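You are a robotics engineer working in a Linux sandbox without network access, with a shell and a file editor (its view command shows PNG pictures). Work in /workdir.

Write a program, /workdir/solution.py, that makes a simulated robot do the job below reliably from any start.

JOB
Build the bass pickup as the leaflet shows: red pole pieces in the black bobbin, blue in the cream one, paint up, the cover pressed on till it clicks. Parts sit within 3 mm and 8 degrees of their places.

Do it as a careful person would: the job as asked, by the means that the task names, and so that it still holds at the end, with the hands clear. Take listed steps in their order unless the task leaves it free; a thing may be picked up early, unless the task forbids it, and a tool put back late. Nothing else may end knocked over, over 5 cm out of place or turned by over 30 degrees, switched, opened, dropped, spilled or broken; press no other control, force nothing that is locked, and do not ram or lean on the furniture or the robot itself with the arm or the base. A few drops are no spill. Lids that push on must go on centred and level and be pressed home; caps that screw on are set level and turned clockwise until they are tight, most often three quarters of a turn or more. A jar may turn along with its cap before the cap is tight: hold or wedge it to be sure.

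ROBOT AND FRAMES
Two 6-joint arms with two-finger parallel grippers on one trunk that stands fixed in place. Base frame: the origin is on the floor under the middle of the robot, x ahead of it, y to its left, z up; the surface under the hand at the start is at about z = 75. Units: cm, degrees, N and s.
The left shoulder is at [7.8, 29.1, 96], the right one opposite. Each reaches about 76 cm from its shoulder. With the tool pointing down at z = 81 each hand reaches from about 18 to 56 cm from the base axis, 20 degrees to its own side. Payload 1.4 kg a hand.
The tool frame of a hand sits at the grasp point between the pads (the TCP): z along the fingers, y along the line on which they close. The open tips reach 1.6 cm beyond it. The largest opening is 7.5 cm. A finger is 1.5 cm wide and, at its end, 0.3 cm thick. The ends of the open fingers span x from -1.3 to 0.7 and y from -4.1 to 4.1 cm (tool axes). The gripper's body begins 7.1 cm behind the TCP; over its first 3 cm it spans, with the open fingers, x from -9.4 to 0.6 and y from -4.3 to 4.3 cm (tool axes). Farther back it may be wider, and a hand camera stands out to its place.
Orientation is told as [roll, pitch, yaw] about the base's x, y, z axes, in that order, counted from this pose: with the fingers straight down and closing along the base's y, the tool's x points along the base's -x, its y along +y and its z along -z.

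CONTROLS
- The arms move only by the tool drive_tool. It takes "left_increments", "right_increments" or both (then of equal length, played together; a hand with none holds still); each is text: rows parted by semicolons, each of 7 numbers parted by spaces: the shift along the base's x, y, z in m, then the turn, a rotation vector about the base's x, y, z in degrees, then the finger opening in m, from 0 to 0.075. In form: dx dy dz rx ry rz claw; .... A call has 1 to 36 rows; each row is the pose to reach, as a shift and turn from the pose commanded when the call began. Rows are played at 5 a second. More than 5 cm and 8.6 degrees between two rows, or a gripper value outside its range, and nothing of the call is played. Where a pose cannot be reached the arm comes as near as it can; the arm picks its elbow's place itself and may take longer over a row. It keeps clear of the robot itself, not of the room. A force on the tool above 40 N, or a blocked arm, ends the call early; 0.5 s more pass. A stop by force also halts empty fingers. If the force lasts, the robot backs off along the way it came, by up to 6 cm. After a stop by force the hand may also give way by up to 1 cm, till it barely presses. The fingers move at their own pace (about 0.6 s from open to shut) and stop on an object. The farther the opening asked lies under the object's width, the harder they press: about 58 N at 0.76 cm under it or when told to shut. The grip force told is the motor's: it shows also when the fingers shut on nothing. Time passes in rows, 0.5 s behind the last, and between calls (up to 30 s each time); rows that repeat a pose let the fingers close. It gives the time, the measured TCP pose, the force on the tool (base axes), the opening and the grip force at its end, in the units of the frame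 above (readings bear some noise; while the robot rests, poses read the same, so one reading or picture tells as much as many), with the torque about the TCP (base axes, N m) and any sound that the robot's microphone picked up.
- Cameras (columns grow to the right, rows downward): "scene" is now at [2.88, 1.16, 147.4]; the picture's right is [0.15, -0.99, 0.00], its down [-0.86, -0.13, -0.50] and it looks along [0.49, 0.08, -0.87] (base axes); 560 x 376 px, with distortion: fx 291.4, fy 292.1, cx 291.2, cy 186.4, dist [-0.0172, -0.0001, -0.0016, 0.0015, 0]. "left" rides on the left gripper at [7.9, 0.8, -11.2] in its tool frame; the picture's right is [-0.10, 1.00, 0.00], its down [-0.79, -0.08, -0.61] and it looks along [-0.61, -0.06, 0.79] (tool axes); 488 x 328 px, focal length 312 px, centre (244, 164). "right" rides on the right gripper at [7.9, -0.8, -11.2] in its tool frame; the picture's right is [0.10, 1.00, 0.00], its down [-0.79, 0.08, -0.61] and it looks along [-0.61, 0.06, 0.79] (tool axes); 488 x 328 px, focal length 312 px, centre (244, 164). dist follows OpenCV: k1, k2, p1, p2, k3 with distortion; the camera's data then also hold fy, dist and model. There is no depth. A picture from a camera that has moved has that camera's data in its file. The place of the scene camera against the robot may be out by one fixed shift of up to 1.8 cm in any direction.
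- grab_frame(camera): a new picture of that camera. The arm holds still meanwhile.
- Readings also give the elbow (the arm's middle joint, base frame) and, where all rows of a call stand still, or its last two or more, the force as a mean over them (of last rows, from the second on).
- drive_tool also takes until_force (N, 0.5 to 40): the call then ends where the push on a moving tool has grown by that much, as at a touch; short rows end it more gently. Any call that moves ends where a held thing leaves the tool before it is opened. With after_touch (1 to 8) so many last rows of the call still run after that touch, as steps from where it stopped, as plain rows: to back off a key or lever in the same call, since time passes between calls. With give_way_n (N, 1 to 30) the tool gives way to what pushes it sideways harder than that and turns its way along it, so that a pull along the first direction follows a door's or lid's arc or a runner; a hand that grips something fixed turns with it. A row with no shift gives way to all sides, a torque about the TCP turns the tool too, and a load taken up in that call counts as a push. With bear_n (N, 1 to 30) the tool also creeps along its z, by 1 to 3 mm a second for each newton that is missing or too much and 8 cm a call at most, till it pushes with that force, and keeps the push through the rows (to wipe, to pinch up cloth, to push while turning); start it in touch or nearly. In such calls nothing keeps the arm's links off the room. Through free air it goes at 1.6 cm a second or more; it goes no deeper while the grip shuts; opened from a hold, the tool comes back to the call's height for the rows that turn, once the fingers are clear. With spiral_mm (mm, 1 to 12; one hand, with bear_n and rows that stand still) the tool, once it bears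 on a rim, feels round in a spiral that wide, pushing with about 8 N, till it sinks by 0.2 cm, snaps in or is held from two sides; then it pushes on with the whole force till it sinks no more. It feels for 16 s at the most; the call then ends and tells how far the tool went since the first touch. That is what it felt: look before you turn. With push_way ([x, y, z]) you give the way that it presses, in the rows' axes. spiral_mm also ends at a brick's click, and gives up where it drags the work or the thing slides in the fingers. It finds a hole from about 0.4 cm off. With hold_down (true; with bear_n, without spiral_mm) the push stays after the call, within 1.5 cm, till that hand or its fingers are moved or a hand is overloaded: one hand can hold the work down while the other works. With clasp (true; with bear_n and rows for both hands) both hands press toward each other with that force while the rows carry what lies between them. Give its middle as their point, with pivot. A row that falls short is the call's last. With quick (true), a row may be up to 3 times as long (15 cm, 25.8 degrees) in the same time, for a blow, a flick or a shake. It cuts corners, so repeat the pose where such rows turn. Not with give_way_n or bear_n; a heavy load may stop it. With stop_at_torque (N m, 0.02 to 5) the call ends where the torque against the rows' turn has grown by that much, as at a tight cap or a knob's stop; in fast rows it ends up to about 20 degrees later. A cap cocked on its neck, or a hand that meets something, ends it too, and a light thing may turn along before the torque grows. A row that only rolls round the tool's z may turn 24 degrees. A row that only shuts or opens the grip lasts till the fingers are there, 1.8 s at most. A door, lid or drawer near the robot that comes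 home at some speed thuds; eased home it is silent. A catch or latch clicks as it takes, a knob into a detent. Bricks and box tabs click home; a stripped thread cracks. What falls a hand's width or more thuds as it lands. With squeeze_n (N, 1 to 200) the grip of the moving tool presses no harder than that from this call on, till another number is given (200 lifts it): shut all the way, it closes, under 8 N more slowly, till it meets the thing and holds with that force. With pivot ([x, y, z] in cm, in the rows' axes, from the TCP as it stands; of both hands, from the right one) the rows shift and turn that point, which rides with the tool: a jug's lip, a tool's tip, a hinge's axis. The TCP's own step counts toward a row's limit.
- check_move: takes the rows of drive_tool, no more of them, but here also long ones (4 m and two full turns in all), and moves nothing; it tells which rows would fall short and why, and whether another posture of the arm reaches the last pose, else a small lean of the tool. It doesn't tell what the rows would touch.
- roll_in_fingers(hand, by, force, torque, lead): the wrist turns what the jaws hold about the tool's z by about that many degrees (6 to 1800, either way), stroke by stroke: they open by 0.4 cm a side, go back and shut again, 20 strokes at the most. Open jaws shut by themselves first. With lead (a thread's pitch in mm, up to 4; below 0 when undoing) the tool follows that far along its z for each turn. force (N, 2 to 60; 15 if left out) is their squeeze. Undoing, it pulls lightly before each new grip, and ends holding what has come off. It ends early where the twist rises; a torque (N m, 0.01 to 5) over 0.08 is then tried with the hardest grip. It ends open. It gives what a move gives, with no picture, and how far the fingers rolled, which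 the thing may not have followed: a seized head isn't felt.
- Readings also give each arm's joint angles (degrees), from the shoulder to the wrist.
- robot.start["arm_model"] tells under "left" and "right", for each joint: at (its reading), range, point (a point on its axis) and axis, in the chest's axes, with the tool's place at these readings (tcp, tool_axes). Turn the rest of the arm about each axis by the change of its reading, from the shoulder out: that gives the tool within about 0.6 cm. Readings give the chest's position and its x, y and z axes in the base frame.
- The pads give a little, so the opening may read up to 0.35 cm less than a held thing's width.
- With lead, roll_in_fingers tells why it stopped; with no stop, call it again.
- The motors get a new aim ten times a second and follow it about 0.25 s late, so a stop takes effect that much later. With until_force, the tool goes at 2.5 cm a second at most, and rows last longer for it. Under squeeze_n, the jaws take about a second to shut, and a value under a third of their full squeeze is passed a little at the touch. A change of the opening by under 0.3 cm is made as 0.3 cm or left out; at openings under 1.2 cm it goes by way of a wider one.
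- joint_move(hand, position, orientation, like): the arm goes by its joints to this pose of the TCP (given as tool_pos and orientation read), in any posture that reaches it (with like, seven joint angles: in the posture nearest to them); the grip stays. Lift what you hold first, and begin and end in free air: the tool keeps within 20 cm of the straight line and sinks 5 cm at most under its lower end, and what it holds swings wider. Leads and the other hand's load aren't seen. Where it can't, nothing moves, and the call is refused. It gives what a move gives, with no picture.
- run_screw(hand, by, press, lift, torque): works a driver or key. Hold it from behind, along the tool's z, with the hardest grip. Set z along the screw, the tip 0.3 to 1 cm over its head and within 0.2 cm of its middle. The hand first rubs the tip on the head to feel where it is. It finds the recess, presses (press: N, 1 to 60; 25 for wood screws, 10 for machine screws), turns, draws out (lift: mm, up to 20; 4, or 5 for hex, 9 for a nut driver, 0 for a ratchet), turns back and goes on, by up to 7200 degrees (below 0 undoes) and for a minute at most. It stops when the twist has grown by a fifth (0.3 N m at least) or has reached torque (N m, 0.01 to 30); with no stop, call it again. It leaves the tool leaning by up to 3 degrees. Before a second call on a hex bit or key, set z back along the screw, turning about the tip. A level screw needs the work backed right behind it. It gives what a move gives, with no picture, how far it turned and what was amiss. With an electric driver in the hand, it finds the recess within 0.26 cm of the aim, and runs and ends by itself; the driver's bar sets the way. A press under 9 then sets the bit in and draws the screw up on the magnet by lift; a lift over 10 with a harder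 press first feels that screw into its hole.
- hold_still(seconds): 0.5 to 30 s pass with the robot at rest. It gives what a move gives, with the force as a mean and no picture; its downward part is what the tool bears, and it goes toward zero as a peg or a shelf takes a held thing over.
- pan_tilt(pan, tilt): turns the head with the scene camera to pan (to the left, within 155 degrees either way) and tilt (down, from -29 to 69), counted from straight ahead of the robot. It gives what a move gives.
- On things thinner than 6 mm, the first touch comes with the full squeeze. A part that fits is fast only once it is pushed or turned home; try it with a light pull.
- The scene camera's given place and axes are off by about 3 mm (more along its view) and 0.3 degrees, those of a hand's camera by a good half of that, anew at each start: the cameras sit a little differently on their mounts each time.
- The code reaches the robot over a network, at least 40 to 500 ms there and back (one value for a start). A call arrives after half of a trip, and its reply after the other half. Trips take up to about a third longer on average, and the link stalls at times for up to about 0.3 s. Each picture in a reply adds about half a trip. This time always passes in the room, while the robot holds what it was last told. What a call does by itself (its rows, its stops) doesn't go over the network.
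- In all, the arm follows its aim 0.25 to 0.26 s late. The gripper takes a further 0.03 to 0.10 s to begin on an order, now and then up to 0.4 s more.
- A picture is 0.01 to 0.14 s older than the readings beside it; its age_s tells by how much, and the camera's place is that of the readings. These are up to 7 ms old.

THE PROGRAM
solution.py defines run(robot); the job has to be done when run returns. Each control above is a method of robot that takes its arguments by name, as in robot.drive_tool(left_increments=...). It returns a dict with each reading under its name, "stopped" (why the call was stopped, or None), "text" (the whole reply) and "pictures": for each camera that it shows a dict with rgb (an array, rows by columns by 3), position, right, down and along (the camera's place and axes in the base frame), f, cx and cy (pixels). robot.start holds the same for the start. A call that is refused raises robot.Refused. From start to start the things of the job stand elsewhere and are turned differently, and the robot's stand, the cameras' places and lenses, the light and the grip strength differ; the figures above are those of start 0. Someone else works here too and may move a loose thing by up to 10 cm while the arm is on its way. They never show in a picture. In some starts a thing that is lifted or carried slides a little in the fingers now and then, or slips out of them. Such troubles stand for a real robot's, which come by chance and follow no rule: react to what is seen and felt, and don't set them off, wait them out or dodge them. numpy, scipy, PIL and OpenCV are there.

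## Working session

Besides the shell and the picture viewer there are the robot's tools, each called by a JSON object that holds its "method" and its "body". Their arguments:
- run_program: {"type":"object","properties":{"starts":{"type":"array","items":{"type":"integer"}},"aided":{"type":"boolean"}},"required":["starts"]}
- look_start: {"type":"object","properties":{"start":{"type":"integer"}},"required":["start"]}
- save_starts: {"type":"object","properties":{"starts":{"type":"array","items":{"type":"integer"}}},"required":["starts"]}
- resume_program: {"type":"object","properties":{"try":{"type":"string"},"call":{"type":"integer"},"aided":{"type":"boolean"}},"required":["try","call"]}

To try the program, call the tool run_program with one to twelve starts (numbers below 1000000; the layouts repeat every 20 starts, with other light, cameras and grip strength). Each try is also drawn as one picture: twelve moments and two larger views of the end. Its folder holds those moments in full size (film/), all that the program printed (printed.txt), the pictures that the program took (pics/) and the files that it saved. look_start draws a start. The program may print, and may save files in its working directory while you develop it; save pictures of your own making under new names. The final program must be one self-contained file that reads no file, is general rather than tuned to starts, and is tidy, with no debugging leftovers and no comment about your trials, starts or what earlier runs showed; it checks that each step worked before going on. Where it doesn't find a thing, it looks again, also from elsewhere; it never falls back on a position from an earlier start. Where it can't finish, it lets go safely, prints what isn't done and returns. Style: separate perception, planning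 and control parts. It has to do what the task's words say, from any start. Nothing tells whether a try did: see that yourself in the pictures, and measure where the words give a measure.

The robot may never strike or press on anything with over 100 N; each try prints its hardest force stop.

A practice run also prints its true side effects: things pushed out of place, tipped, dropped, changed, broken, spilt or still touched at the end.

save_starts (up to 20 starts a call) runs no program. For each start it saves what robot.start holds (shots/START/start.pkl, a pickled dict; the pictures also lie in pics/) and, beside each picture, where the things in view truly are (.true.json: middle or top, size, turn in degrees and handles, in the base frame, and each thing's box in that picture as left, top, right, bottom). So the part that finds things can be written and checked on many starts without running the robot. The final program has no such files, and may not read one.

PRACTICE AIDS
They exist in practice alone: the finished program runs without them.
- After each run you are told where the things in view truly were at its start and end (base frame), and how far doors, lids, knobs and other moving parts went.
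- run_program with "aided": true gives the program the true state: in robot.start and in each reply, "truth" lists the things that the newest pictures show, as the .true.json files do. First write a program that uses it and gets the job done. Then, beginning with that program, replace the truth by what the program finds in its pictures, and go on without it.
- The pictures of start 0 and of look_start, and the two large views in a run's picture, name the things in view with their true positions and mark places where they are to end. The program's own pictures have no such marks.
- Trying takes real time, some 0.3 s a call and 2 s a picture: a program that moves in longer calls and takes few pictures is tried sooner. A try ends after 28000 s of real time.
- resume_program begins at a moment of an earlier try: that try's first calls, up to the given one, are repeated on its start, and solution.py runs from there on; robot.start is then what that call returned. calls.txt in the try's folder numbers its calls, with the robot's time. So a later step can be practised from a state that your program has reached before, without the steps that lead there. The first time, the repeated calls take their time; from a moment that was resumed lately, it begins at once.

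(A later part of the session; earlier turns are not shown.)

```bash
cd /workdir && cat src/h_control.py src/i_workshop.py
```

```text
# ======================================================================================
# Control: one hand
# ======================================================================================

def paced(poses, step):
    """Rows along a chain of poses, about `step` cm or 2.5 * step degrees apart, that begin and end gently."""
    twists = np.array([a.twist_to(b) for a, b in zip(poses, poses[1:])])
    lengths = np.maximum(np.linalg.norm(twists[:, :3], axis=1) / step,
                         np.degrees(np.linalg.norm(twists[:, 3:], axis=1)) / min(2.5 * step, 6))
    marks = np.r_[0, np.cumsum(lengths + 1e-6)]
    share = np.linspace(0, 1, int(marks[-1]) + 2)[1:]
    places = np.interp((share + share * share * (3 - 2 * share)) / 2 * marks[-1], marks, np.arange(len(poses)))
    return [poses[k].nudged(twists[k] * (place - k))
            for place in places for k in [min(int(place), len(twists) - 1)]]


class Hand:
    """An arm with its gripper and camera. Poses are true poses in the board's frame, apart from
    commands, which are in the robot's own terms."""

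    FULL_OPENING = 7.5
    STIFFNESS = 10.0  # N for each cm of lag
    TRAIL = np.array([0, 0, -0.2, 0, 0, 0])
    WIGGLE = np.radians([1.2, 0, 0, 0, 1.5, 1.5])

    def __init__(self, robot, side, calibration):
        self.robot, self.side, self.calibration = robot, side, calibration
        self.model = calibration.arms[side]
        self.chain = self.model.chain
        self.q = self.chain.q0
        self.opening = self.FULL_OPENING
        self.correction, self.trim = np.zeros(6), self.TRAIL
        self.load = self.grasp = self.aim = None
        self.parked = self.calibrated = self.clicked = False
        self.read(robot.start)
        self.command = self.measured

    def read(self, reply):
        self.reply = reply
        self.clicked |= bool(re.search("snap|click", str(reply.get("heard"))))
        axes = Rotation.from_euler("xyz", reply[f"{self.side}_orientation"], degrees=True)
        self.measured = Pose(axes.as_matrix() @ TOOL_DOWN, reply[f"{self.side}_tool_pos"])
        self.width = reply[f"{self.side}_grip_width"]
        self.update_joints(self.measured)

    def update_joints(self, tool):
        read = np.radians(self.reply[f"{self.side}_joint angles"])[Chain.MOVING]
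        q = self.chain.solve(tool, read)
        self.q = read if q is None else q

    @property
    def pose(self):
        """Where the hand is, going by the readings and the last picture."""
        return (self.calibration.board.inv @ self.model.hand(self.q)).nudged(self.correction)

    @property
    def lag(self):
        """How far the hand stays above its command."""
        return self.measured.p[2] - self.command.p[2]

    @property
    def push(self):
        """About how hard the hand presses down."""
        return self.lag * self.STIFFNESS

    @property
    def holds(self):
        """Whether the fingers are kept apart by about as much as their load is wide."""
        return self.opening == 0 and self.width > 2 * self.load.half[0] - 0.4

    def locate(self, camera):
        self.correction = np.zeros(6)
        self.correction = self.pose.twist_to(camera @ self.model.camera_on_hand().inv)

    def joints_for(self, goal, seed=None):
        return self.model.readings_for(self.calibration.board @ goal, seed)

    def commands_for(self, goals):
        commands, q = [], self.q
        for goal in goals:
            q = self.joints_for(goal, q)
            if q is None or self.chain.margin(q) < -1:
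                raise Trouble(f"the {self.side} hand can't reach there")
            commands.append(self.chain.pose(q))
        return commands

    def play(self, commands, openings=None, **options):
        """Plays commands as rows; raises Trouble if they are cut short."""
        openings = np.broadcast_to(self.opening if openings is None else openings, len(commands))
        self.parked = False
        for first in range(0, len(commands), 36):
            rows = []
            for command, width in zip(commands[first:first + 36], openings[first:]):
                twist = self.command.twist_to(command)
                rows.append(" ".join(f"{v:.6f}" for v in (*twist[:3] / 100, *np.degrees(twist[3:]), width / 100)))
            try:
                self.read(self.robot.drive_tool(**{f"{self.side}_increments": ";".join(rows)}, **options))
            except self.robot.Refused as refusal:
                raise Trouble(f"a move was refused: {refusal}")
            self.command, self.opening = command, width
            if "out of reach" in self.reply["text"]:
                self.command = self.measured.nudged(self.TRAIL)
                raise Trouble(f"the {self.side} hand fell short of its goal")
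            if "commanded pose is now" in self.reply["text"]:
                self.command = self.measured
            if self.reply["stopped"]:
                raise Trouble(f"the {self.side} hand was stopped: {self.reply['stopped']}")

    def sweep(self, q_goal):
        """Takes the joints evenly to q_goal."""
        q_now = self.chain.solve(self.command, self.q)
        q_now = self.q if q_now is None else q_now
        poses = [self.chain.pose(q_now + (q_goal - q_now) * s) for s in np.linspace(0, 1, 21)]
        self.play(paced([self.command] + poses[1:], 3.2) + poses[-1:])

    def rows_along(self, route, goal):
        """Rows that rise to a route, follow it and come down on a goal."""
        *route, goal = self.commands_for(route + [goal])
        rows = paced([self.command, route[0]], 1.0)
        return len(rows), rows + paced(route, 3.0) + paced([route[-1], goal], 1.2)

    def shift(self, shift, step=0.7):
        self.play(paced([self.command, self.command.shifted(self.calibration.board.R @ shift)], step))

    def descend(self, aim, lift, beyond=0.0):
        """Rises to `lift` above a pose, shakes the upright joints to one side of their friction,
        and comes down on the pose, so that it lands alike each time; then goes on by `beyond`."""
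        self.aim, up, goal = aim, upward(aim), aim.nudged(self.trim)
        heights = np.r_[lift, np.arange(0.7, lift - 0.2, 0.45)[::-1], 0.4, 0.2, 0.05, 0.05]
        heights = np.r_[heights, -np.linspace(0, beyond, 5)[1:], -beyond] if beyond else np.r_[heights[:-2], 0, 0]
        top, *down = self.commands_for([goal.shifted(up * h) for h in heights])
        rows = [self.command.shifted(up * max(0, (top.p - self.command.p) @ up))]
        aside = self.chain.pose(self.chain.solve(top, self.q) + self.WIGGLE)
        self.play(paced([self.command] + rows, 0.8) + rows + paced(rows + [aside], 2.5) + [aside, top, top] + down)

    def learn(self, aim, gain=1.0):
        """Corrects later descents by how far the hand is from its aim."""
        self.trim = self.trim + gain * self.pose.twist_to(aim)
        if np.linalg.norm(self.trim[:3]) > 2.0:
            raise Trouble(f"the {self.side} hand doesn't follow its aim")

    def grip(self, squeeze):
        self.play([self.command] * 6, 0, squeeze_n=squeeze)

    def release(self, opening):
        self.load = None
        self.play([self.command] * 4, opening)

    def snap(self):
        """A new picture with the fingers masked out, placed by the readings."""
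        picture = Picture(self.robot.grab_frame(camera=self.side)["pictures"][self.side])
        self.update_joints(picture.camera @ self.model.read_mount.inv)
        picture.camera = self.pose @ self.model.camera_on_hand()
        return picture.without(self.model.fingers(self.width))
# ======================================================================================
# Control: getting about and looking
# ======================================================================================

class Workshop:
    """Both hands and what they know of the table."""

    # Views of the left half, as x and y of the point in view, distance, yaw and pitch.
    SURVEY = [(-9, 12, 31, 0, 8), (-9, 27, 31, 0, 8), (0, 27, 31, 0, 2), (9, 25, 31, 0, -4), (9, 9, 31, -15, -4),
              (0, 9, 31, -15, 2), (0, 2, 26, -85, 0), (-2, 17, 27, -60, -12), (-1, 20, 28, 65, 0)]
    SEARCH = [(-6, 36, 28, 20, 12), (4, 36, 28, 20, 8), (12, 32, 26, 60, 0), (12, 18, 24, 75, 0), (11, 20, 24, -75, 0),
              (11, 6, 24, -80, 0), (-9, 20, 24, -75, 10), (-9, 3, 24, -80, 10), (0, 0, 22, -20, 20)]

    def __init__(self, robot):
        self.robot = robot
        self.calibration = Calibration(robot.start)
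        self.hands = [Hand(robot, side, self.calibration) for side in SIDES]
        self.scene = Scene()
        self.planner = Planner(self.scene, self.hands)
        self.volume = Volume()
        self.board_found = False

    @staticmethod
    def outward(hand):
        return 1 if hand.side == "left" else -1

    def go_high(self, hand, position, pitch=0.0):
        """Moves high above the table to a place given in the robot's own terms, if it can."""
        x, y, z = position
        q = hand.chain.solve(Pose(tool_axes(0, pitch), (x, y * self.outward(hand), z)))
        if q is not None and hand.chain.margin(q) > 1:
            hand.sweep(q)

    def park(self, hand):
        if hand.parked:
            return
        if hand.calibrated:
            self.travel(hand, self.calibration.board.inv @ Pose(tool_axes(), (22, 42 * self.outward(hand), 100)))
        else:
            self.go_high(hand, (22, 42, 100))
        hand.parked = True

    def travel(self, hand, goal, opening=None):
        """Takes the hand to a pose through free air, with the other hand out of the way."""
        if self.board_found and goal.p[2] < 22:
            self.park(self.hands[hand is self.hands[0]])
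        opening = hand.opening if opening is None else opening
        route = self.planner.route(hand, goal, max(opening, hand.opening, hand.width))
        if route is None:
            raise Trouble(f"no free way for the {hand.side} hand")
        rising, rows = hand.rows_along(route, goal)
        hand.correction, hand.trim = np.zeros(6), hand.TRAIL
        hand.play(rows, [hand.opening] * rising + [opening] * (len(rows) - rising))

    def look(self, hand):
        """A new picture, placed by the landmarks in it. What the hand holds is measured anew;
        an empty hand's calibration is improved."""
        picture = hand.snap()
        if hand.load:
            self.measure_grasp(hand, picture)
        loose = [part.solid() for part in self.scene.parts if not part.fitted]
        fit = self.calibration.observe(hand.side, picture.hiding(loose, 3), hand.q,
                                       self.scene.landmarks(picture.camera.p), learn=not hand.load)
        if np.linalg.norm(picture.camera.p - fit.camera.p) > 0.4 or not fit.good: say('LOOK', fit.matched, fit.shown, tw(picture.camera.twist_to(fit.camera)))
        if fit.good:
            picture.camera = fit.camera
        hand.locate(picture.camera)
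        if hand.load:
            hand.load.pose = hand.pose @ hand.grasp
        return picture

    @staticmethod
    def measure_grasp(hand, picture):
        """Finds the held part in the fingers, also if it has slid."""
        frame = picture.camera @ hand.model.camera_on_hand().inv
        held = hand.load.at(frame @ hand.grasp)
        steady = follow(held, picture, (0.06, 0.02, 0.03, 0.3, 0.3, 0.4), (), frame, True)
        slid = follow(held, picture, (0.3, 0.05, 0.35, 1 if held.kind == "pole" else 5, 8, 2), (), frame, True)
        fit = slid if slid.score > steady.score + 6 + 0.05 * slid.shown else steady
        if ALL or fit is slid or fit.share < 0.6 or np.abs(fit.x[:3]).max() > 0.05: say('grasp', 'SLID' * (fit is slid), tw(fit.x), fit.matched, fit.shown, round(getattr(fit, 'paint', 0), 2), round(steady.score), round(slid.score), tw(slid.x), hand.width)
        if not hand.holds or not fit.seen:
            raise Trouble(f"the {hand.load} isn't in the fingers as it should be")
        hand.load.pose, hand.grasp = fit.pose, frame.inv @ fit.pose

    def find_board(self, hand):
        """Looks for a rack from high up, and begins the arm's calibration on it."""
        places = [((x, y, 98), pitch) for y in (18, 11, 24) for x, pitch in ((28, 4), (21, 8), (35, 0))]
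        if self.board_found:
            x, y, _ = self.calibration.board(RACK_AT[SIDES.index(hand.side)] + (0,))
            places.insert(0, ((x - 2, abs(y), 98), 0))
        for number, (position, pitch) in enumerate(places):
            self.go_high(hand, position, pitch)
            picture = Picture(self.robot.grab_frame(camera=hand.side)["pictures"][hand.side])
            hand.update_joints(picture.camera @ hand.model.read_mount.inv)
            if number == 0:
                hand.model.measure_mount([Picture(self.robot.start["pictures"][hand.side]), picture], hand.width)
            picture = picture.without(hand.model.fingers(hand.width))
            fits = [self.calibration.match(hand.side, picture, hand.q, guess)
                    for guess in self.calibration.guesses(hand.side, picture, hand.q)]
            fit = max(fits, key=lambda f: f.matched - 0.4 * f.shown, default=None)
            if fit and fit.share > 0.7 and fit.matched > 90:
                self.calibration.update(hand.side, fit.x, fit.information)
                self.board_found = hand.calibrated = True
                return
        raise Trouble(f"the {hand.side} camera doesn't find the work board")

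    def views(self, hand, shots):
        """Pictures of points, each from about a distance, yaw and pitch, as far as the hand can go there."""
        turns = sorted(itertools.product((0, 15, -15, 30, -30, 50, -50), (0, -8, 8, -16, 16, -26)),
                       key=lambda t: abs(t[0]) / 2.5 + abs(t[1]))
        pictures = []
        for point, distance, yaw, pitch in shots:
            for more_yaw, more_pitch in turns:
                pose = viewpoint(hand, point, distance, tool_axes(yaw + more_yaw, pitch + more_pitch))
                if (comfort(hand, [pose]) > 5 and self.scene.clearance([pose], hand.FULL_OPENING) > 2.0
                        and self.planner.route(hand, pose, hand.FULL_OPENING)):
                    self.travel(hand, pose, hand.FULL_OPENING)
                    pictures.append(self.look(hand))
                    break
        return pictures

    def survey(self, hand, shots):
        """Pictures of this hand's half of the table, from which the arm is calibrated as well."""
        if not hand.calibrated:
            self.park(self.hands[hand is self.hands[0]])
            self.find_board(hand)
        side = self.outward(hand)
        return self.views(hand, [(np.array([x, y * side, 0]), distance, yaw * side, pitch)
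                                 for x, y, distance, yaw, pitch in shots])

    def close_views(self, point, distance=22, sides=((-75, 8), (0, 12), (75, 8))):
        """Pictures of a point from several sides (yaw and pitch), by the nearer hand."""
        hand = min(self.hands, key=lambda h: np.linalg.norm(self.calibration.board(point) - h.chain.points[0]))
        return self.views(hand, [(point, distance, bearing(hand, point) + yaw, pitch) for yaw, pitch in sides])

    def take_stock(self, wanted):
        """Finds the wanted parts on the table anew, and looks from elsewhere for those that don't show."""
        pictures = []
        for shots in (self.SURVEY, self.SEARCH):
            for hand in self.hands:
                pictures += self.survey(hand, shots)
            self.scene.parts[:] = [part for part in self.scene.parts if part.fitted]
            if all([self.identify(slot, pictures) for slot in sorted(wanted, key=lambda s: -s.half[0])]):
                break

    def identify(self, like, pictures):
        """Adds one more part of a kind to the scene, with closer looks where it is doubtful."""
        part = self.find(like, pictures)
        for _ in range(2):
            if part and part.sureness < 0.6 and like.kind != "pole":
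                pictures += self.close_views(part.middle)
                part = self.find(like, pictures)
        if part and part.sureness > 0.4:
            self.scene.parts.append(part)
            say('found', str(part), part.middle, round(part.tilt), float(part.sureness))
        return part in self.scene.parts

    def find(self, like, pictures):
        if like.kind == "pole":
            return find_pole(like.colour, pictures, self.scene, self.volume)
        return find_block(like.kind, pictures, self.scene, self.volume)

    def inspect(self, part):
        """Measures from close by how a loose part lies."""
        pictures = self.close_views(part.middle)
        self.scene.parts.remove(part)
        found = self.find(part, pictures)
        if not found or found.colour != part.colour or found.sureness < 0.45:
            raise Trouble(f"the {part} isn't where it was")
        say('inspected', str(part), found.middle, found.middle - part.middle, round(found.tilt), found.pose.R[:, 2], float(found.sureness))
        found.sureness = 1.0
        self.scene.parts.append(found)
```

```bash
cd /workdir && cat src/j_assembly.py src/k_job.py
```

```text
# ======================================================================================
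# Control: handling the parts
# ======================================================================================

class Aimer:
    """Chooses where to try next for a hole whose measured place may be a little off."""

    SCATTER = 0.05

    def __init__(self, capture):
        self.capture = capture
        self.places = np.random.default_rng(0).normal(size=(400, 2)) * np.repeat([0.04, 0.12], 200)[:, None]
        self.weights = np.ones(len(self.places))
        self.offset = np.zeros(2)

    def missed(self, offset):
        self.weights *= 1 - 0.85 * np.exp(-0.5 * ((self.places - offset) ** 2).sum(1) / self.capture ** 2)
        apart = ((self.places[:, None] - self.places) ** 2).sum(2)
        self.offset = self.places[(np.exp(-0.5 * apart / (self.capture ** 2 + self.SCATTER ** 2)) @ self.weights).argmax()]


class Assembler(Workshop):
    """Takes parts, sets them down and puts them in their places."""

    def track(self, part, picture):
        """Brings a loose part's pose up to date from one picture."""
        lean = 1.0 if part.tilt > 3 else 0.2
        spread = pole_spread(part, 0.25) if part.kind == "pole" else (0.25, 0.25, 0.08, lean, lean, 2)
        fit = follow(part, picture, spread, self.scene.around(part))
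        say('track', tw(fit.x), fit.matched, fit.shown, round(getattr(fit, 'paint', 0), 2))
        if not fit.seen:
            raise Trouble(f"the {part} isn't where it was")
        part.pose = fit.pose

    def pick(self, part, hand, pose, opening):
        """Grips a loose part with the hand at a pose, and lifts it."""
        grip, up = part.pose.inv @ pose, upward(pose)
        lift = next((h for h in (1.2, 1.6, 2.0, 2.5, 3.0) if self.scene.clearance([pose.shifted(up * h)], opening) > 0.7
                     and (pose(TIP) + up * h)[2] > part.top + 0.5), 3.0)
        hand.aim = pose
        self.travel(hand, pose.shifted(up * (lift + 1)), opening)
        aim = pose.shifted(up * lift)
        hand.descend(aim, 1.0)
        self.track(part, self.look(hand))
        hand.learn(aim)
        for slack in (0, 0.03, 0.06, 0.1, 0.15):
            aim = part.pose @ grip
            hand.descend(aim, lift)
            self.track(part, self.look(hand))
            error = hand.pose(TIP) - (part.pose @ grip)(TIP)
            say('pick error', error * 10, 'lag', hand.lag * 10)
            if np.hypot(*error[:2]) < 0.18 + slack and abs(error[2]) < 0.12 + slack:
                break
            hand.learn(aim, 0.8)
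        else:
            raise Trouble(f"the {hand.side} hand doesn't get to the {part}")
        grasp = hand.pose.inv @ part.pose
        hand.grip(HANDLING[part.kind].squeeze)
        hand.load, hand.grasp = part, self.squared(part, grasp, hand.width)
        self.look(hand)
        hand.shift(up * 2.0, 0.5)
        self.look(hand)

    @staticmethod
    def squared(part, grasp, width):
        """The pose in the hand that the closing fingers push a part into."""
        held = part.at(grasp)
        axis = grasp.R[:, 2 if part.kind == "pole" else 1]
        R = turn_onto(axis, axis * [1, 0, 1]) @ grasp.R
        if part.kind != "pole" and width < 2 * part.half[0] + 0.04:
            R = turn_onto(R[:, 0], EY * np.sign(R[1, 0])) @ R
        return Pose(R, held.middle * [1, 0, 1] + R[:, 2] * part.half[2])

    def let_go(self, hand, opening):
        hand.release(opening)
        hand.shift(upward(hand.pose) * 3.0, 0.6)

    def set_down(self, hand):
        """Puts the held part on a free spot of the board, to be gripped anew."""
        part = hand.load
        self.look(hand)
        goal = self.planner.set_down(hand, part, hand.grasp)
        if goal is None:
            raise Trouble(f"no room to set the {part} down")
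        aim = goal @ hand.grasp.inv
        say('set down', goal.p, round(part.at(goal).tilt), 'pitch', self.planner.standing_pitch(hand.grasp))
        self.travel(hand, aim.shifted(EZ * 2.0))
        hand.descend(aim.shifted(EZ * 0.6), 1.4)
        self.look(hand)
        hand.learn(aim.shifted(EZ * 0.6))
        height = part.at(aim @ hand.grasp).solid().surface()[:, 2].min()
        hand.descend(aim.shifted(-EZ * (height + 0.1)), 1.8)
        self.look(hand)
        say('down', part.solid().surface()[:, 2].min(), round(part.tilt), hand.lag)
        self.let_go(hand, HANDLING[part.kind].opening)

    def put_aside(self, hand):
        """Sets the held part down: by sight, else by feel, else it is let go where it is."""
        for way in (self.set_down, self.set_down_blind, self.back_off):
            with contextlib.suppress(Trouble):
                if hand.load:
                    way(hand)

    def set_down_blind(self, hand):
        self.travel(hand, self.planner.dropping(hand))
        free_lag = hand.lag
        while hand.lag < free_lag + 0.3 and hand.pose(TIP)[2] > 0.5:
            hand.shift(-EZ * 0.3, 0.15)
        hand.load.pose = hand.pose @ hand.grasp
        self.let_go(hand, HANDLING[hand.load.kind].opening)

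    @staticmethod
    def back_off(hand):
        """Opens the fingers and rises from wherever the hand is, away from the robot's body."""
        for step in (lambda: hand.release(min(hand.width + 0.8, hand.FULL_OPENING)),
                     lambda: hand.shift(EZ * 2), lambda: hand.shift(np.array([1.5, 0, 3]))):
            with contextlib.suppress(Trouble):
                step()

    def insert(self, hand, slot):
        """Tries the held part on its place until it goes in, and lets it go there. Gives whether it did."""
        part, handling = hand.load, HANDLING[slot.kind]
        planned = None
        for each in self.hands:
            each.clicked = False
        for _ in range(14):
            if planned is None or not self.alike(planned, hand.grasp):
                choice, planned = self.planner.insertion(hand, part, hand.grasp, slot), hand.grasp
                if choice is None:
                    return False
                goal, aimer = choice[1], Aimer(handling.capture)
                free_lag = self.line_up(hand, goal.shifted(EZ * handling.rim))
                continue
            aimed = part.at(goal.shifted(np.r_[aimer.offset, handling.rim]))
            aim = aimed.pose @ hand.grasp.inv
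            hand.descend(aim, 1.7, handling.push)
            picture = self.look(hand)
            sunk, held_up = aimed.top - part.top, hand.lag - free_lag
            say('PECK', (part.foot - slot.foot) * 10, 'sunk', sunk * 10, 'lag', held_up * 10, tw(goal.twist_to(part.pose))[3:], 'aim', aimer.offset * 10)
            landed = picture.on_level(picture.project(part.foot), aimed.foot[2]) if part.kind == "pole" else part.foot
            if sunk > 0.4 * handling.push > held_up and self.lower(hand, slot, goal):
                return True
            if part.kind == "pole" and 0.05 < abs(sunk) < 0.4:
                hand.grasp = hand.pose.inv @ part.pose.shifted(landed - part.foot)
            yaw = part.pose.twist_to(goal)[5] * (part.kind != "pole")
            aimer.missed((landed - slot.foot)[:2])
            miss = (aim @ hand.grasp)((0, 0, -2 * part.half[2])) - landed
            hand.trim = hand.trim + 0.6 * np.r_[miss[:2], 0, 0, 0, yaw]
            say('   ray', (landed - slot.foot)[:2] * 10)
        return False

    @staticmethod
    def alike(grasp, other):
        return np.linalg.norm(grasp.p - other.p) < 0.35 and angle_between(grasp.R[:, 2], other.R[:, 2]) < 4

    def line_up(self, hand, pose):
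        """Learns how the hand must be aimed to bring the held part down on a pose. Gives its lag in free air."""
        self.travel(hand, pose.shifted(EZ * 2.4) @ hand.grasp.inv)
        for height in (1.0, 0.3):
            aim = pose.shifted(EZ * height) @ hand.grasp.inv
            hand.descend(aim, 1.5)
            self.look(hand)
            say('trial', tw(pose.twist_to(hand.load.pose)), 'lag', hand.lag * 10)
            hand.learn(aim)
        return hand.lag

    def lower(self, hand, slot, goal):
        """Takes a part that has entered its place down as far as the fingers allow, and lets it go."""
        part, handling = hand.load, HANDLING[slot.kind]
        height = self.planner.release_height(goal @ hand.grasp.inv, slot, part) or handling.rim - 0.55
        way = part.pose.p[2] - goal.p[2] - height
        if way > 0.1:
            hand.shift(-EZ * way, 0.2)
            self.look(hand)
        say('lowered', height, tw(goal.twist_to(part.pose)), hand.lag * 10, extra(hand.reply))
        if part.pose.p[2] - goal.p[2] > min(height + 0.35, handling.rim - 0.4):
            return False
        self.let_go(hand, handling.release)
        part.pose = goal
        return True

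    def press(self, part, height, force, along=0.0):
        """Pushes a part that sits too high down with the closed finger tips, until it clicks or
        the force is reached. Gives the hand that did it."""
        plan = self.planner.pressing(part, part.pose.p + [0, along, height])
        if plan is None:
            raise Trouble(f"the {part} can't be pressed")
        _, hand, pose = plan
        aim = pose.shifted(EZ * 0.5)
        self.travel(hand, aim.shifted(EZ * 2), 0)
        for _ in range(2):
            hand.descend(aim, 1.5)
            self.look(hand)
            hand.learn(aim)
        above = hand.command
        try:
            while not hand.clicked and hand.push < force and above.p[2] - hand.command.p[2] < 6:
                hand.shift(-EZ * 0.4, 0.2)
                say('press', hand.lag * 10, hand.pose(TIP), hand.reply[hand.side + '_wrist_force'], extra(hand.reply))
        finally:
            hand.play(paced([hand.command, above.shifted(EZ * 2.5)], 0.8))
        return hand


# ======================================================================================
# The job
# ======================================================================================

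class Job(Assembler):
    """Works through the leaflet, checks each step, and begins afresh where one goes wrong."""

    STEPS_PER_PART, TROUBLES_PER_PART = 30, 9

    def __init__(self, robot):
        super().__init__(robot)
        self.slots = slots()
        self.stale, self.audited, self.latched = True, False, False

    def loose(self):
        return [part for part in self.scene.parts if not part.fitted]

    def empty_slots(self):
        fitted = [part for part in self.scene.parts if part.fitted]
        return [slot for slot in self.slots if not any(slot.matches(part, 0.1) for part in fitted)]

    def review(self):
        """Looks over the whole table. Loose parts that sit in their places count as fitted."""
        self.take_stock(self.empty_slots())
        for slot, part in itertools.product(self.empty_slots(), self.loose()):
            if slot.matches(part, 0.2):
                part.pose, part.fitted = slot.pose, True
        self.stale = False
        self.audit()

    def place_views(self):
        """Slanting pictures of the baseplate, which show how high the parts on it sit."""
        return self.close_views(1.5 * EZ, 19, ((-45, -14), (0, -14), (45, -14)))

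    def audit(self):
        """Checks the fitted parts from several sides, and presses down those that sit too high."""
        fitted = [part for part in self.scene.parts if part.fitted]
        pictures = self.place_views() if fitted else []
        for part in fitted if all(part.kind != "cover" for part in fitted) else []:
            height = height_in_place(part, pictures, self.scene)
            if 0.22 < height < np.inf:
                self.press(part, height, 8)
                pictures = self.place_views()
                height = height_in_place(part, pictures, self.scene)
            if height > 0.35:
                self.scene.parts.remove(part)
                self.stale = True
        if self.stale:
            raise Trouble("a part has left its place")
        self.audited = True

    def fit(self, hand, slot):
        """Puts the held part in its slot and checks that it is there; else sets it down for a new grip."""
        part = hand.load
        self.audited = False
        if not self.insert(hand, slot):
            return self.set_down(hand)
        part.fitted = True
        if part.kind != "cover" and not height_in_place(part, [self.look(hand)], self.scene) < 0.25:
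            self.audit()

    def fetch(self, parts, slot):
        """Takes the handiest of the parts to a slot, or off the baseplate if there is none."""
        plans = {part: self.planner.grip(part, slot) for part in parts}
        part = min(parts, key=lambda p: (p.sureness >= 0.5, plans[p][0] if plans[p] else np.inf))
        if part.sureness < (0.5 if plans[part] and part.tilt < 3 else 1):
            return self.inspect(part)
        if not plans[part]:
            raise Trouble(f"the {part} can't be gripped")
        _, hand, pose, opening = plans[part]
        say('PLAN', str(part), part.middle, hand.side, plans[part][0], 'yaw', round(np.degrees(np.arctan2(-pose.R[1, 0], -pose.R[0, 0]))), 'pitch', round(np.degrees(np.arcsin(pose.R[2, 0]))), 'roll', round(np.degrees(np.arcsin(pose.R[2, 1]))), opening)
        part.sureness = 0.0
        self.pick(part, hand, pose, opening)
        if slot:
            self.fit(hand, slot)
        else:
            self.set_down(hand)

    def latch(self):
        """Presses the cover until it has clicked and sits on the baseplate."""
        cover = next(part for part in self.scene.parts if part.kind == "cover")
        for force, along in ((25, 0), (34, 0), (34, 3.0), (34, -3.0)):
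            height = height_in_place(cover, self.place_views(), self.scene)
            if height > 0.9:
                self.scene.parts.remove(cover)
                self.stale = True
                raise Trouble("the cover isn't in its place")
            self.latched = any(hand.clicked for hand in self.hands)
            if self.latched:
                return
            self.press(cover, 0.2, force, along)
        raise Trouble("the cover doesn't click")

    def advance(self):
        """Takes the next step toward the finished pickup."""
        slot = next(iter(self.empty_slots()), None)
        wanted = [part for part in self.loose() if str(part) == str(slot)]
        intruders = [part for part in self.loose()
                     if (np.abs(part.solid().surface()[:, :2]) < np.add(PLATE_HALF, 0.1)).all(1).any()]
        if slot is None:
            self.latch()
        elif self.stale:
            self.review()
        elif intruders:
            self.fetch([max(intruders, key=lambda part: part.top)], None)
        elif not wanted:
            self.stale = True
            raise Trouble(f"no {slot} is to be seen")
        elif slot.kind == "cover" and not self.audited:
            self.audit()
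        else:
            self.fetch(wanted, slot)

    def recover(self):
        """Notes where the work failed, and frees the hands of what they hold."""
        for hand in self.hands:
            if hand.aim:
                self.planner.failures.append((hand, hand.aim))
            if hand.load and hand.holds:
                self.put_aside(hand)
            elif hand.load:
                self.scene.parts.remove(hand.load)
                hand.load, self.stale = None, True

    def withdraw(self):
        """Takes both hands out of the way."""
        for hand in sorted(self.hands, key=lambda h: h.pose.p[2]):
            for _ in range(3):
                try:
                    self.park(hand)
                except Trouble as trouble:
                    say('UNSAFE', trouble)
                    self.back_off(hand)

    def work(self):
        steps, troubles, fewest = 0, 0, len(self.slots)
        while not self.latched and steps < self.STEPS_PER_PART and troubles < self.TROUBLES_PER_PART:
            steps += 1
            for hand in self.hands:
                hand.aim = None
            try:
                self.advance()
            except Trouble as trouble:
                print(f"Trying again: {trouble}.")
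                troubles += 1
                self.stale |= troubles % 3 == 2
                self.recover()
            if len(self.empty_slots()) < fewest:
                steps, troubles, fewest = 0, 0, len(self.empty_slots())
        self.withdraw()
        undone = [f"{slot} not fitted" for slot in self.empty_slots()] + ["cover not latched"] * (not self.latched)
        print("Not done: " + ", ".join(undone) + "." if undone else "The pickup is built.")


def run(robot):
    Job(robot).work()
```

```bash
cd /workdir && cat src/d_calibration.py src/e_scene.py
```

```text
# ======================================================================================
# Perception: where the hands truly are
# ======================================================================================

SIDES = ("left", "right")


class ArmModel:
    """Turns an arm's readings into the true pose of its hand and camera.

    Its 12 parameters are six joint offsets, the sag of three joints under gravity, and a turn
    of the camera on its mount. The camera's place on the hand is measured from the fingers."""

    SPREAD = np.radians([1.0, 1.5, 1.5, 2.0, 2.0, 2.0, 1.0, 1.0, 1.0, 0.2, 0.2, 0.2])
    PLAY = np.radians([0.35, 0.25, 0.25, 0.35, 0.4, 0.35])

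    def __init__(self, start, side):
        self.side = side
        self.chain = Chain(start, side)
        self.read_mount = self.chain.tool0.inv @ camera_pose(start["pictures"][side])
        self.mount = Pose(self.read_mount.R, CAMERA_AT[side])
        self.params = np.zeros(len(self.SPREAD))

    def loads(self, q):
        """Gravity's lever on the three joints that carry the arm, each about 1 at full stretch."""
        tool, points, axes = self.chain.frames(q)
        masses = np.array([(points[1] + points[2]) / 2, (points[2] + points[3]) / 2,
                           (points[4] + tool.p) / 2])
        levers = [np.cross(masses[j - 1:] - points[j], -EZ).sum(0) @ axes[j] for j in (1, 2, 3)]
        return np.array(levers) / [100, 40, 10]

    def errors(self, loads, params=None):
        params = self.params if params is None else params
        return params[:6] + np.r_[0, loads * params[6:9], 0, 0]

    def camera_on_hand(self, params=None):
        """The mount, turned about the finger tips so that these keep their place in the picture."""
        R = turn((self.params if params is None else params)[9:])
        return Pose(R, TIP - R @ TIP) @ self.mount

    def hand(self, q, play=0.0):
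        """True pose of the hand at joint readings q."""
        return self.chain.pose(q + self.errors(self.loads(q)) + play)

    def readings_for(self, goal, seed=None, play=0.0):
        """Joint readings at which the hand truly is at goal, or None."""
        q = self.chain.solve(goal, seed)
        return None if q is None else q - self.errors(self.loads(q)) - play

    def fingers(self, opening):
        """The fingers and the gripper's body as convex solids in the camera's frame."""
        groups = [("near", "near_out", "far", "knee", "heel", "back"),
                  ("knee", "shoulder", "root", "root_top", "heel", "back")]
        solids = [finger_points(g, sign, opening) for g in groups for sign in (1, -1)]
        solids.append(box_corners((-1.0, -7.5, -8.0), (0.8, 7.5, -5.6)))
        return [self.mount.inv(solid) for solid in solids]

    def measure_mount(self, pictures, opening):
        """Finds the camera's place on the hand from the outline of the open fingers."""
        edges = finger_edges(opening)
        views = [(p, edges, lambda x: self.mount.shifted(x).inv) for p in pictures]
        fit = fit_edges(views, np.eye(3) / 0.3 ** 2, (12, 6, 3, 2))
        self.mount = self.mount.shifted(fit.x)
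        return fit


class Calibration:
    """Kalman filter over both arms' parameters and the board's place (x, y, z, yaw), fed by the
    edges of the board, its racks and the baseplate in each picture."""

    def __init__(self, start):
        self.arms = {side: ArmModel(start, side) for side in SIDES}
        self.state = np.zeros(28)
        self.state[26] = TABLE_Z + BOARD_THICK
        spread = np.r_[ArmModel.SPREAD, ArmModel.SPREAD, 30, 30, 0.3, 0.3]
        self.covariance = np.diag(spread ** 2)

    @staticmethod
    def board_at(state):
        return Pose(turn(EZ * state[-1]), state[-4:-1])

    @property
    def board(self):
        return self.board_at(self.state)

    @staticmethod
    def indices(side):
        return np.r_[12 * SIDES.index(side) + np.arange(12), 24:28]

    def prior(self, side):
        """Information on one arm's parameters, the board's place and the play of the joints."""
        own = self.indices(side)
        information = np.diag(np.r_[np.zeros(16), ArmModel.PLAY ** -2])
        information[:16, :16] = np.linalg.inv(self.covariance[np.ix_(own, own)])
        return information

    def viewer(self, side, q):
        """The board as the camera sees it, as a function of changes to what prior() covers."""
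        arm, base = self.arms[side], self.state[self.indices(side)]
        loads = arm.loads(q)

        def place(x):
            state = base + x[:16]
            hand = arm.chain.pose(q + arm.errors(loads, state[:12]) + x[16:])
            return (hand @ arm.camera_on_hand(state[:12])).inv @ self.board_at(state)
        return place

    def update(self, side, change, information):
        """Takes over the result of a fit that began from prior(side)."""
        own = self.indices(side)
        before = self.covariance[np.ix_(own, own)]
        gain = self.covariance[:, own] @ np.linalg.inv(before)
        self.state = self.state + gain @ change[:16]
        self.covariance = self.covariance - gain @ (before - np.linalg.inv(information)[:16, :16]) @ gain.T
        for name, arm in self.arms.items():
            arm.params = self.state[self.indices(name)[:12]]

    def match(self, side, picture, q, guess):
        """Fits the board's edges in a picture, beginning from a guess of the changes."""
        return fit_edges([(picture, BOARD_EDGES, self.viewer(side, q))], self.prior(side), (10, 6, 3, 2, 2), guess)

    def observe(self, side, picture, q, landmarks, learn):
        """Finds landmarks in a picture, learns from a good match, and gives the fit its camera."""
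        place = self.viewer(side, q)
        fit = track_edges((picture, landmarks, place), self.prior(side))
        fit.good = fit.share > 0.6 and fit.matched >= 15
        fit.camera = place(fit.x).inv
        if learn and fit.share > 0.7 and fit.matched >= 60:
            self.update(side, fit.x, fit.information)
        return fit

    def guesses(self, side, picture, q):
        """Changes that would lay one of the model's racks on a wooden strip in the picture."""
        place, prior = self.viewer(side, q), self.prior(side)
        for outline in wooden_strips(picture):
            for x, y in RACK_AT:
                corners = np.array([[x + sx * RACK_HALF[0], y + sy * RACK_HALF[1], RACK_TOP]
                                    for sx, sy in STRIP_CORNERS])
                change = np.zeros(len(prior))
                change[12:14] = (picture.on_level(outline, self.board.p[2] + RACK_TOP)
                                 - self.board(corners)).mean(0)[:2]
                for _ in range(4):
                    now = picture.pixels(place(change)(corners)).ravel()
                    J = np.array([picture.pixels(place(change + 1e-4 * e)(corners)).ravel() - now
                                  for e in np.eye(len(prior))]).T / 1e-4 / 2.5
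                    change += np.linalg.solve(prior + J.T @ J,
                                              J.T @ (outline.ravel() - now) / 2.5 - prior @ change)
                if change @ prior @ change < 40:
                    yield change


STRIP_CORNERS = ((1, 1), (1, -1), (-1, -1), (-1, 1))


def wooden_strips(picture):
    """Pixel corners of yellow strips that have the size of a rack."""
    red, green, blue = np.moveaxis(picture.balanced, 2, 0)
    yellowness = (red - blue) / (red + 10) * (green > 0.6 * red) * (picture.clear > 0)
    level = TABLE_Z + BOARD_THICK + RACK_TOP
    found = []
    for threshold in (0.2, 0.28, 0.14, 0.38, 0.09):
        mask = cv2.morphologyEx((yellowness > threshold).astype(np.uint8), cv2.MORPH_OPEN, np.ones((5, 5)))
        for contour in cv2.findContours(mask, cv2.RETR_EXTERNAL, cv2.CHAIN_APPROX_NONE)[0]:
            box = cv2.minAreaRect(picture.on_level(contour[:, 0], level)[:, :2].astype(np.float32))
            width, length = sorted(box[1])
            known = any(np.hypot(*np.subtract(box[0], middle)) < 1 for middle in found)
            if not known and abs(length / (2 * RACK_HALF[1]) - 1) < 0.15 and 1.7 < width < 3.6:
                corners = cv2.boxPoints(box)
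                order = [np.argmax((corners - box[0]) @ [sx * 6, sy]) for sx, sy in STRIP_CORNERS]
                if len(set(order)) == 4:
                    found.append(box[0])
                    yield picture.project(np.c_[corners[order], np.full(4, level)])


# ======================================================================================
# The scene: what stands where
# ======================================================================================

class Solid:
    """A box, or an upright cylinder if `round`, with its middle at pose."""

    def __init__(self, pose, half, round=False):
        self.pose, self.half, self.round = pose, np.asarray(half, float), round

    @staticmethod
    def between(low, high):
        return Solid(Pose(None, np.add(low, high) / 2), np.subtract(high, low) / 2)

    def outline(self):
        """Points whose convex hull is the solid."""
        if self.round:
            return self.pose(np.vstack([circle(EZ * z, self.half[0], 12).points for z in (-self.half[2], self.half[2])]))
        return self.pose(box_corners(-self.half, self.half))

    def surface(self):
        """Points along the solid's edges and, if it is round, its sides."""
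        if self.round:
            return self.pose(np.vstack([circle(EZ * z, self.half[0], 12).points
                                        for z in np.linspace(-1, 1, 4) * self.half[2]]))
        return self.pose(slab(EZ * self.half[2], self.half, 0.4, 2 * self.half[2]).points)

    def distance(self, points):
        local = np.abs((points - self.pose.p) @ self.pose.R)
        if self.round:
            out = np.stack([np.hypot(local[..., 0], local[..., 1]), local[..., 2]], -1) - self.half[1:]
        else:
            out = local - self.half
        return np.linalg.norm(np.maximum(out, 0), axis=-1) + np.minimum(out.max(-1), 0)

    def hides(self, eye, points, margin):
        """Which points lie in or behind the solid, seen from an eye."""
        rays = (points - eye) @ self.pose.R + 1e-9
        ends = (np.multiply.outer((-1, 1), self.half + margin) - self.pose.inv(eye))[:, None] / rays
        return ends.min(0).max(1) < np.minimum(ends.max(0).min(1), 1)


def in_sight(points, eye, solids, margin=-0.03):
    """Which points none of the solids hides from an eye."""
    return ~np.any([solid.hides(eye, points, margin) for solid in solids] + [np.zeros(len(points), bool)], 0)


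SIZES = {"pole": (POLE_RADIUS, POLE_RADIUS, POLE_LONG / 2),
         "bobbin": (*BOBBIN_HALF, BOBBIN_HIGH / 2), "cover": (*COVER_HALF, COVER_HIGH / 2)}


class Part:
    """A loose part; its pose is that of its top face in the board's frame."""

    def __init__(self, kind, colour, pose):
        self.kind, self.colour, self.pose = kind, colour, pose
        self.half = np.array(SIZES[kind])
        self.fitted = False
        self.sureness = 0.0

    def __str__(self):
        return f"{self.colour} {self.kind}"

    def at(self, pose):
        moved = copy.copy(self)
        moved.pose = pose
        return moved

    def matches(self, other, within):
        """Whether another part is like this one and stands upright where this one does."""
        across = abs(other.pose.R[:, 0] @ self.pose.R[:, 1]) * (self.kind != "pole")
        return (str(other) == str(self) and other.tilt < 6 and across < 0.05
                and np.linalg.norm(other.pose.p - self.pose.p) < within)

    @property
    def foot(self):
        return self.pose((0, 0, -2 * self.half[2]))

    @property
    def middle(self):
        return self.pose((0, 0, -self.half[2]))

    @property
    def top(self):
        """The height of its highest point."""
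        return self.solid().outline()[:, 2].max()

    @property
    def tilt(self):
        return angle_between(self.pose.R[:, 2], EZ)

    def solid(self):
        return Solid(Pose(self.pose.R, self.middle), self.half, self.kind == "pole")

    def edges(self, seen):
        """Its edges for a camera in whose frame it is at `seen`."""
        if self.kind == "pole":
            return pole_edges(seen.inv.p)
        edges = BOBBIN_EDGES if self.kind == "bobbin" else COVER_EDGES
        if angle_between(seen.inv.p, EZ) > 68:
            return edges[edges.drop != 0]
        return edges


LEAFLET_FOOT, LEAFLET_LEAN = Pose(about(EY, 22.5), (12.4, -12.0, -BOARD_THICK)), (5.0, 25.5, 14.0)
SUPPORTS = [Solid.between((-200, -200, -50), (200, 200, -BOARD_THICK)),
            Solid.between((-BOARD_HALF[0], -BOARD_HALF[1], -5), (*BOARD_HALF, 0)),
            Solid.between((-PLATE_HALF[0], -PLATE_HALF[1], -1), (*PLATE_HALF, PLATE_TOP))]
RACKS = [Solid(Pose(None, (x, y, RACK_TOP / 2)), (*RACK_HALF, RACK_TOP / 2)) for x, y in RACK_AT]
SUPPORTS += RACKS
PINS = [Solid(Pose(None, (x, y, 0)), (0.2, 0.2, PIN_TOP), True) for x in (-PIN_X, PIN_X) for y in (-PIN_Y, PIN_Y)]
TAB_PINS = [Solid(Pose(None, (0, y, 0)), (TAB_HALF, TAB_HALF, 0.7)) for y in (-5.7, 5.7)]
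BACKGROUND = [Solid(LEAFLET_FOOT @ Pose(None, (LEAFLET_LEAN[0], 0, LEAFLET_LEAN[2])), LEAFLET_LEAN),
              Solid(Pose(None, (18.3, 17.5, 0)), (3.0, 3.0, 5.0), True), Solid.between((15.4, 13, -5), (60, 90, 0.6)),
              Solid.between((21.5, 13, -5), (60, 90, 5.5)), Solid.between((25, -90, -5), (60, 90, 22))]


@functools.lru_cache(64)
def hand_points(opening):
    """Points on the hand's surface (tool frame), close together near the finger tips."""
    points = []
    for back in (0, 0.3, 0.6, 1.0, 1.5, 2.1, 2.8, 3.6, 4.4, 5.2, 6.2, 7.4, 8.7):
        near, far = 0.65, -0.45 - np.interp(back, (0, 5.1, 8.7), (0, 4.5, 8.9))
        thick = np.interp(back, (0, 2.7, 5.9, 7.0), (0.28, 0.76, 2.1, 2.7))
        for share in np.linspace(0, 1, 4 if back < 2 else 6):
            for y in (0, thick + (0.3 - thick) * share):
                points += [(near + (far - near) * share, s * (opening / 2 + y), TIP[2] - back) for s in (1, -1)]
    points += [(x, y, z) for x in (-9.4, -7, -4.5, -2, 0.8) for y in (-4.5, -2.2, 0, 2.2, 4.5) for z in (-7.1, -11, -16)]
    points += [(x, y, -6.5) for x in (-1.5, 0.8) for y in (-6.5, 6.5)]
    lens = Pose(about(EY, -37.7), (7.9, 0, -11.2))
    return np.vstack([points, lens(box_corners((-2.4, -3.2, -2.6), (2.4, 3.2, 0.4)))])


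class Scene:
    """The fixed things and the parts seen so far."""

    def __init__(self):
        self.parts = []

    def solids(self, but=()):
        return SUPPORTS + PINS + TAB_PINS + BACKGROUND + [p.solid() for p in self.parts if p not in but]

    def around(self, part):
        """The solids that may hide some of a part."""
        return SUPPORTS[1:] + [p.solid() for p in self.parts if p is not part]

    def landmarks(self, eye):
        """The edges in sight whose places are known."""
        sets = [(None, BOARD_EDGES)] + [(p, p.edges(Pose(None, -eye) @ p.pose).placed(p.pose))
                                        for p in self.parts if p.fitted and p.kind == "bobbin"]
        return sum(edges[in_sight(edges.points, eye, [p.solid() for p in self.parts if p is not owner], 0.08)]
                   for owner, edges in sets)

    def heights(self, points, but=()):
        """The height of what lies under points."""
        heights = np.full(len(points), -BOARD_THICK)
        for solid in SUPPORTS + [p.solid() for p in self.parts if p not in but and p.kind != "pole" and p.tilt < 3]:
            top = solid.pose.p[2] + solid.half[2]
            under = solid.distance(np.c_[points[:, :2], np.full(len(points), top - 0.01)]) < 0
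            heights[under] = np.maximum(heights[under], top)
        return heights

    def in_bore(self, part):
        """Whether a pole piece stands in a hole of a rack or of a bobbin."""
        bores = [(x, y + k * RACK_PITCH, 0) for x, y in RACK_AT for k in (-1.5, -0.5, 0.5, 1.5)]
        bores += [p.pose((0, y, 0)) for p in self.parts if p.kind == "bobbin" for y in BORE_Y]
        nearest = np.linalg.norm((bores - part.middle)[:, :2], axis=1).min()
        return part.kind == "pole" and abs(part.tilt - 90) > 80 and nearest < 0.35

    def floors(self, part):
        """The heights on which a pole piece at about its place may rest."""
        if self.in_bore(part):
            return np.array([SEAT if np.hypot(*part.middle[:2]) < 4 else 0.0])
        return self.heights(part.middle + circle((0, 0, 0), 0.35, 8).points)

    def resting(self, part):
        """The pose in which a bobbin or cover would come to rest from where it is."""
        foot = rectangle((0, 0, -2 * part.half[2]), part.half[:2] - 0.06, 0.12, 0).points
        pose, middle = part.pose, part.middle
        for _ in range(3):
            points = pose(foot)
            plane = optimize.linprog([1, 0, 0], -np.c_[np.ones(len(foot)), points[:, :2] - middle[:2]],
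                                     -self.heights(points, [part]), bounds=[(-2, 9), (-1.3, 1.3), (-1.3, 1.3)]).x
            up = unit([-plane[1], -plane[2], 1])
            top = np.r_[middle[:2], plane[0] + part.half[2] / up[2]] + part.half[2] * up
            pose = Pose(turn_onto(pose.R[:, 2], up) @ pose.R, top)
        return pose

    def gap_under(self, part):
        """How far a part is from being held up; negative if it sinks into something."""
        points = part.solid().surface()
        if self.in_bore(part):
            return points[:, 2].min() - self.floors(part)[0]
        gaps = np.min([solid.distance(points) for solid in self.solids([part]) if solid not in BACKGROUND], 0)
        if part.kind == "pole" and 20 < part.tilt % 90 < 70 and gaps.min() > -0.15:
            return gaps[(points - part.middle) @ part.pose.R[:, 2] * part.pose.R[2, 2] > 0].min()
        return gaps.min()

    def clearance(self, poses, opening, but=(), carried=None):
        """Least gap between the hand at these poses and anything else. Points far from the tips
        are less sure, so they count as nearer. `carried` are more points in the tool's frame."""
        points = hand_points(round(float(opening), 1))
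        doubt = 0.07 * np.maximum(np.linalg.norm(points[:, ::2] - TIP[::2], axis=1) - 1.2, 0)
        if carried is not None:
            points, doubt = np.vstack([points, carried]), np.r_[doubt, np.zeros(len(carried))]
        points = np.array([pose(points) for pose in poses])
        low, high = points.min((0, 1)) - 4, points.max((0, 1)) + 4
        gap = 4.0
        for solid in self.solids(but):
            corners = solid.outline()
            if (corners.max(0) > low).all() and (corners.min(0) < high).all():
                gap = min(gap, (solid.distance(points) - doubt).min())
        return gap
```

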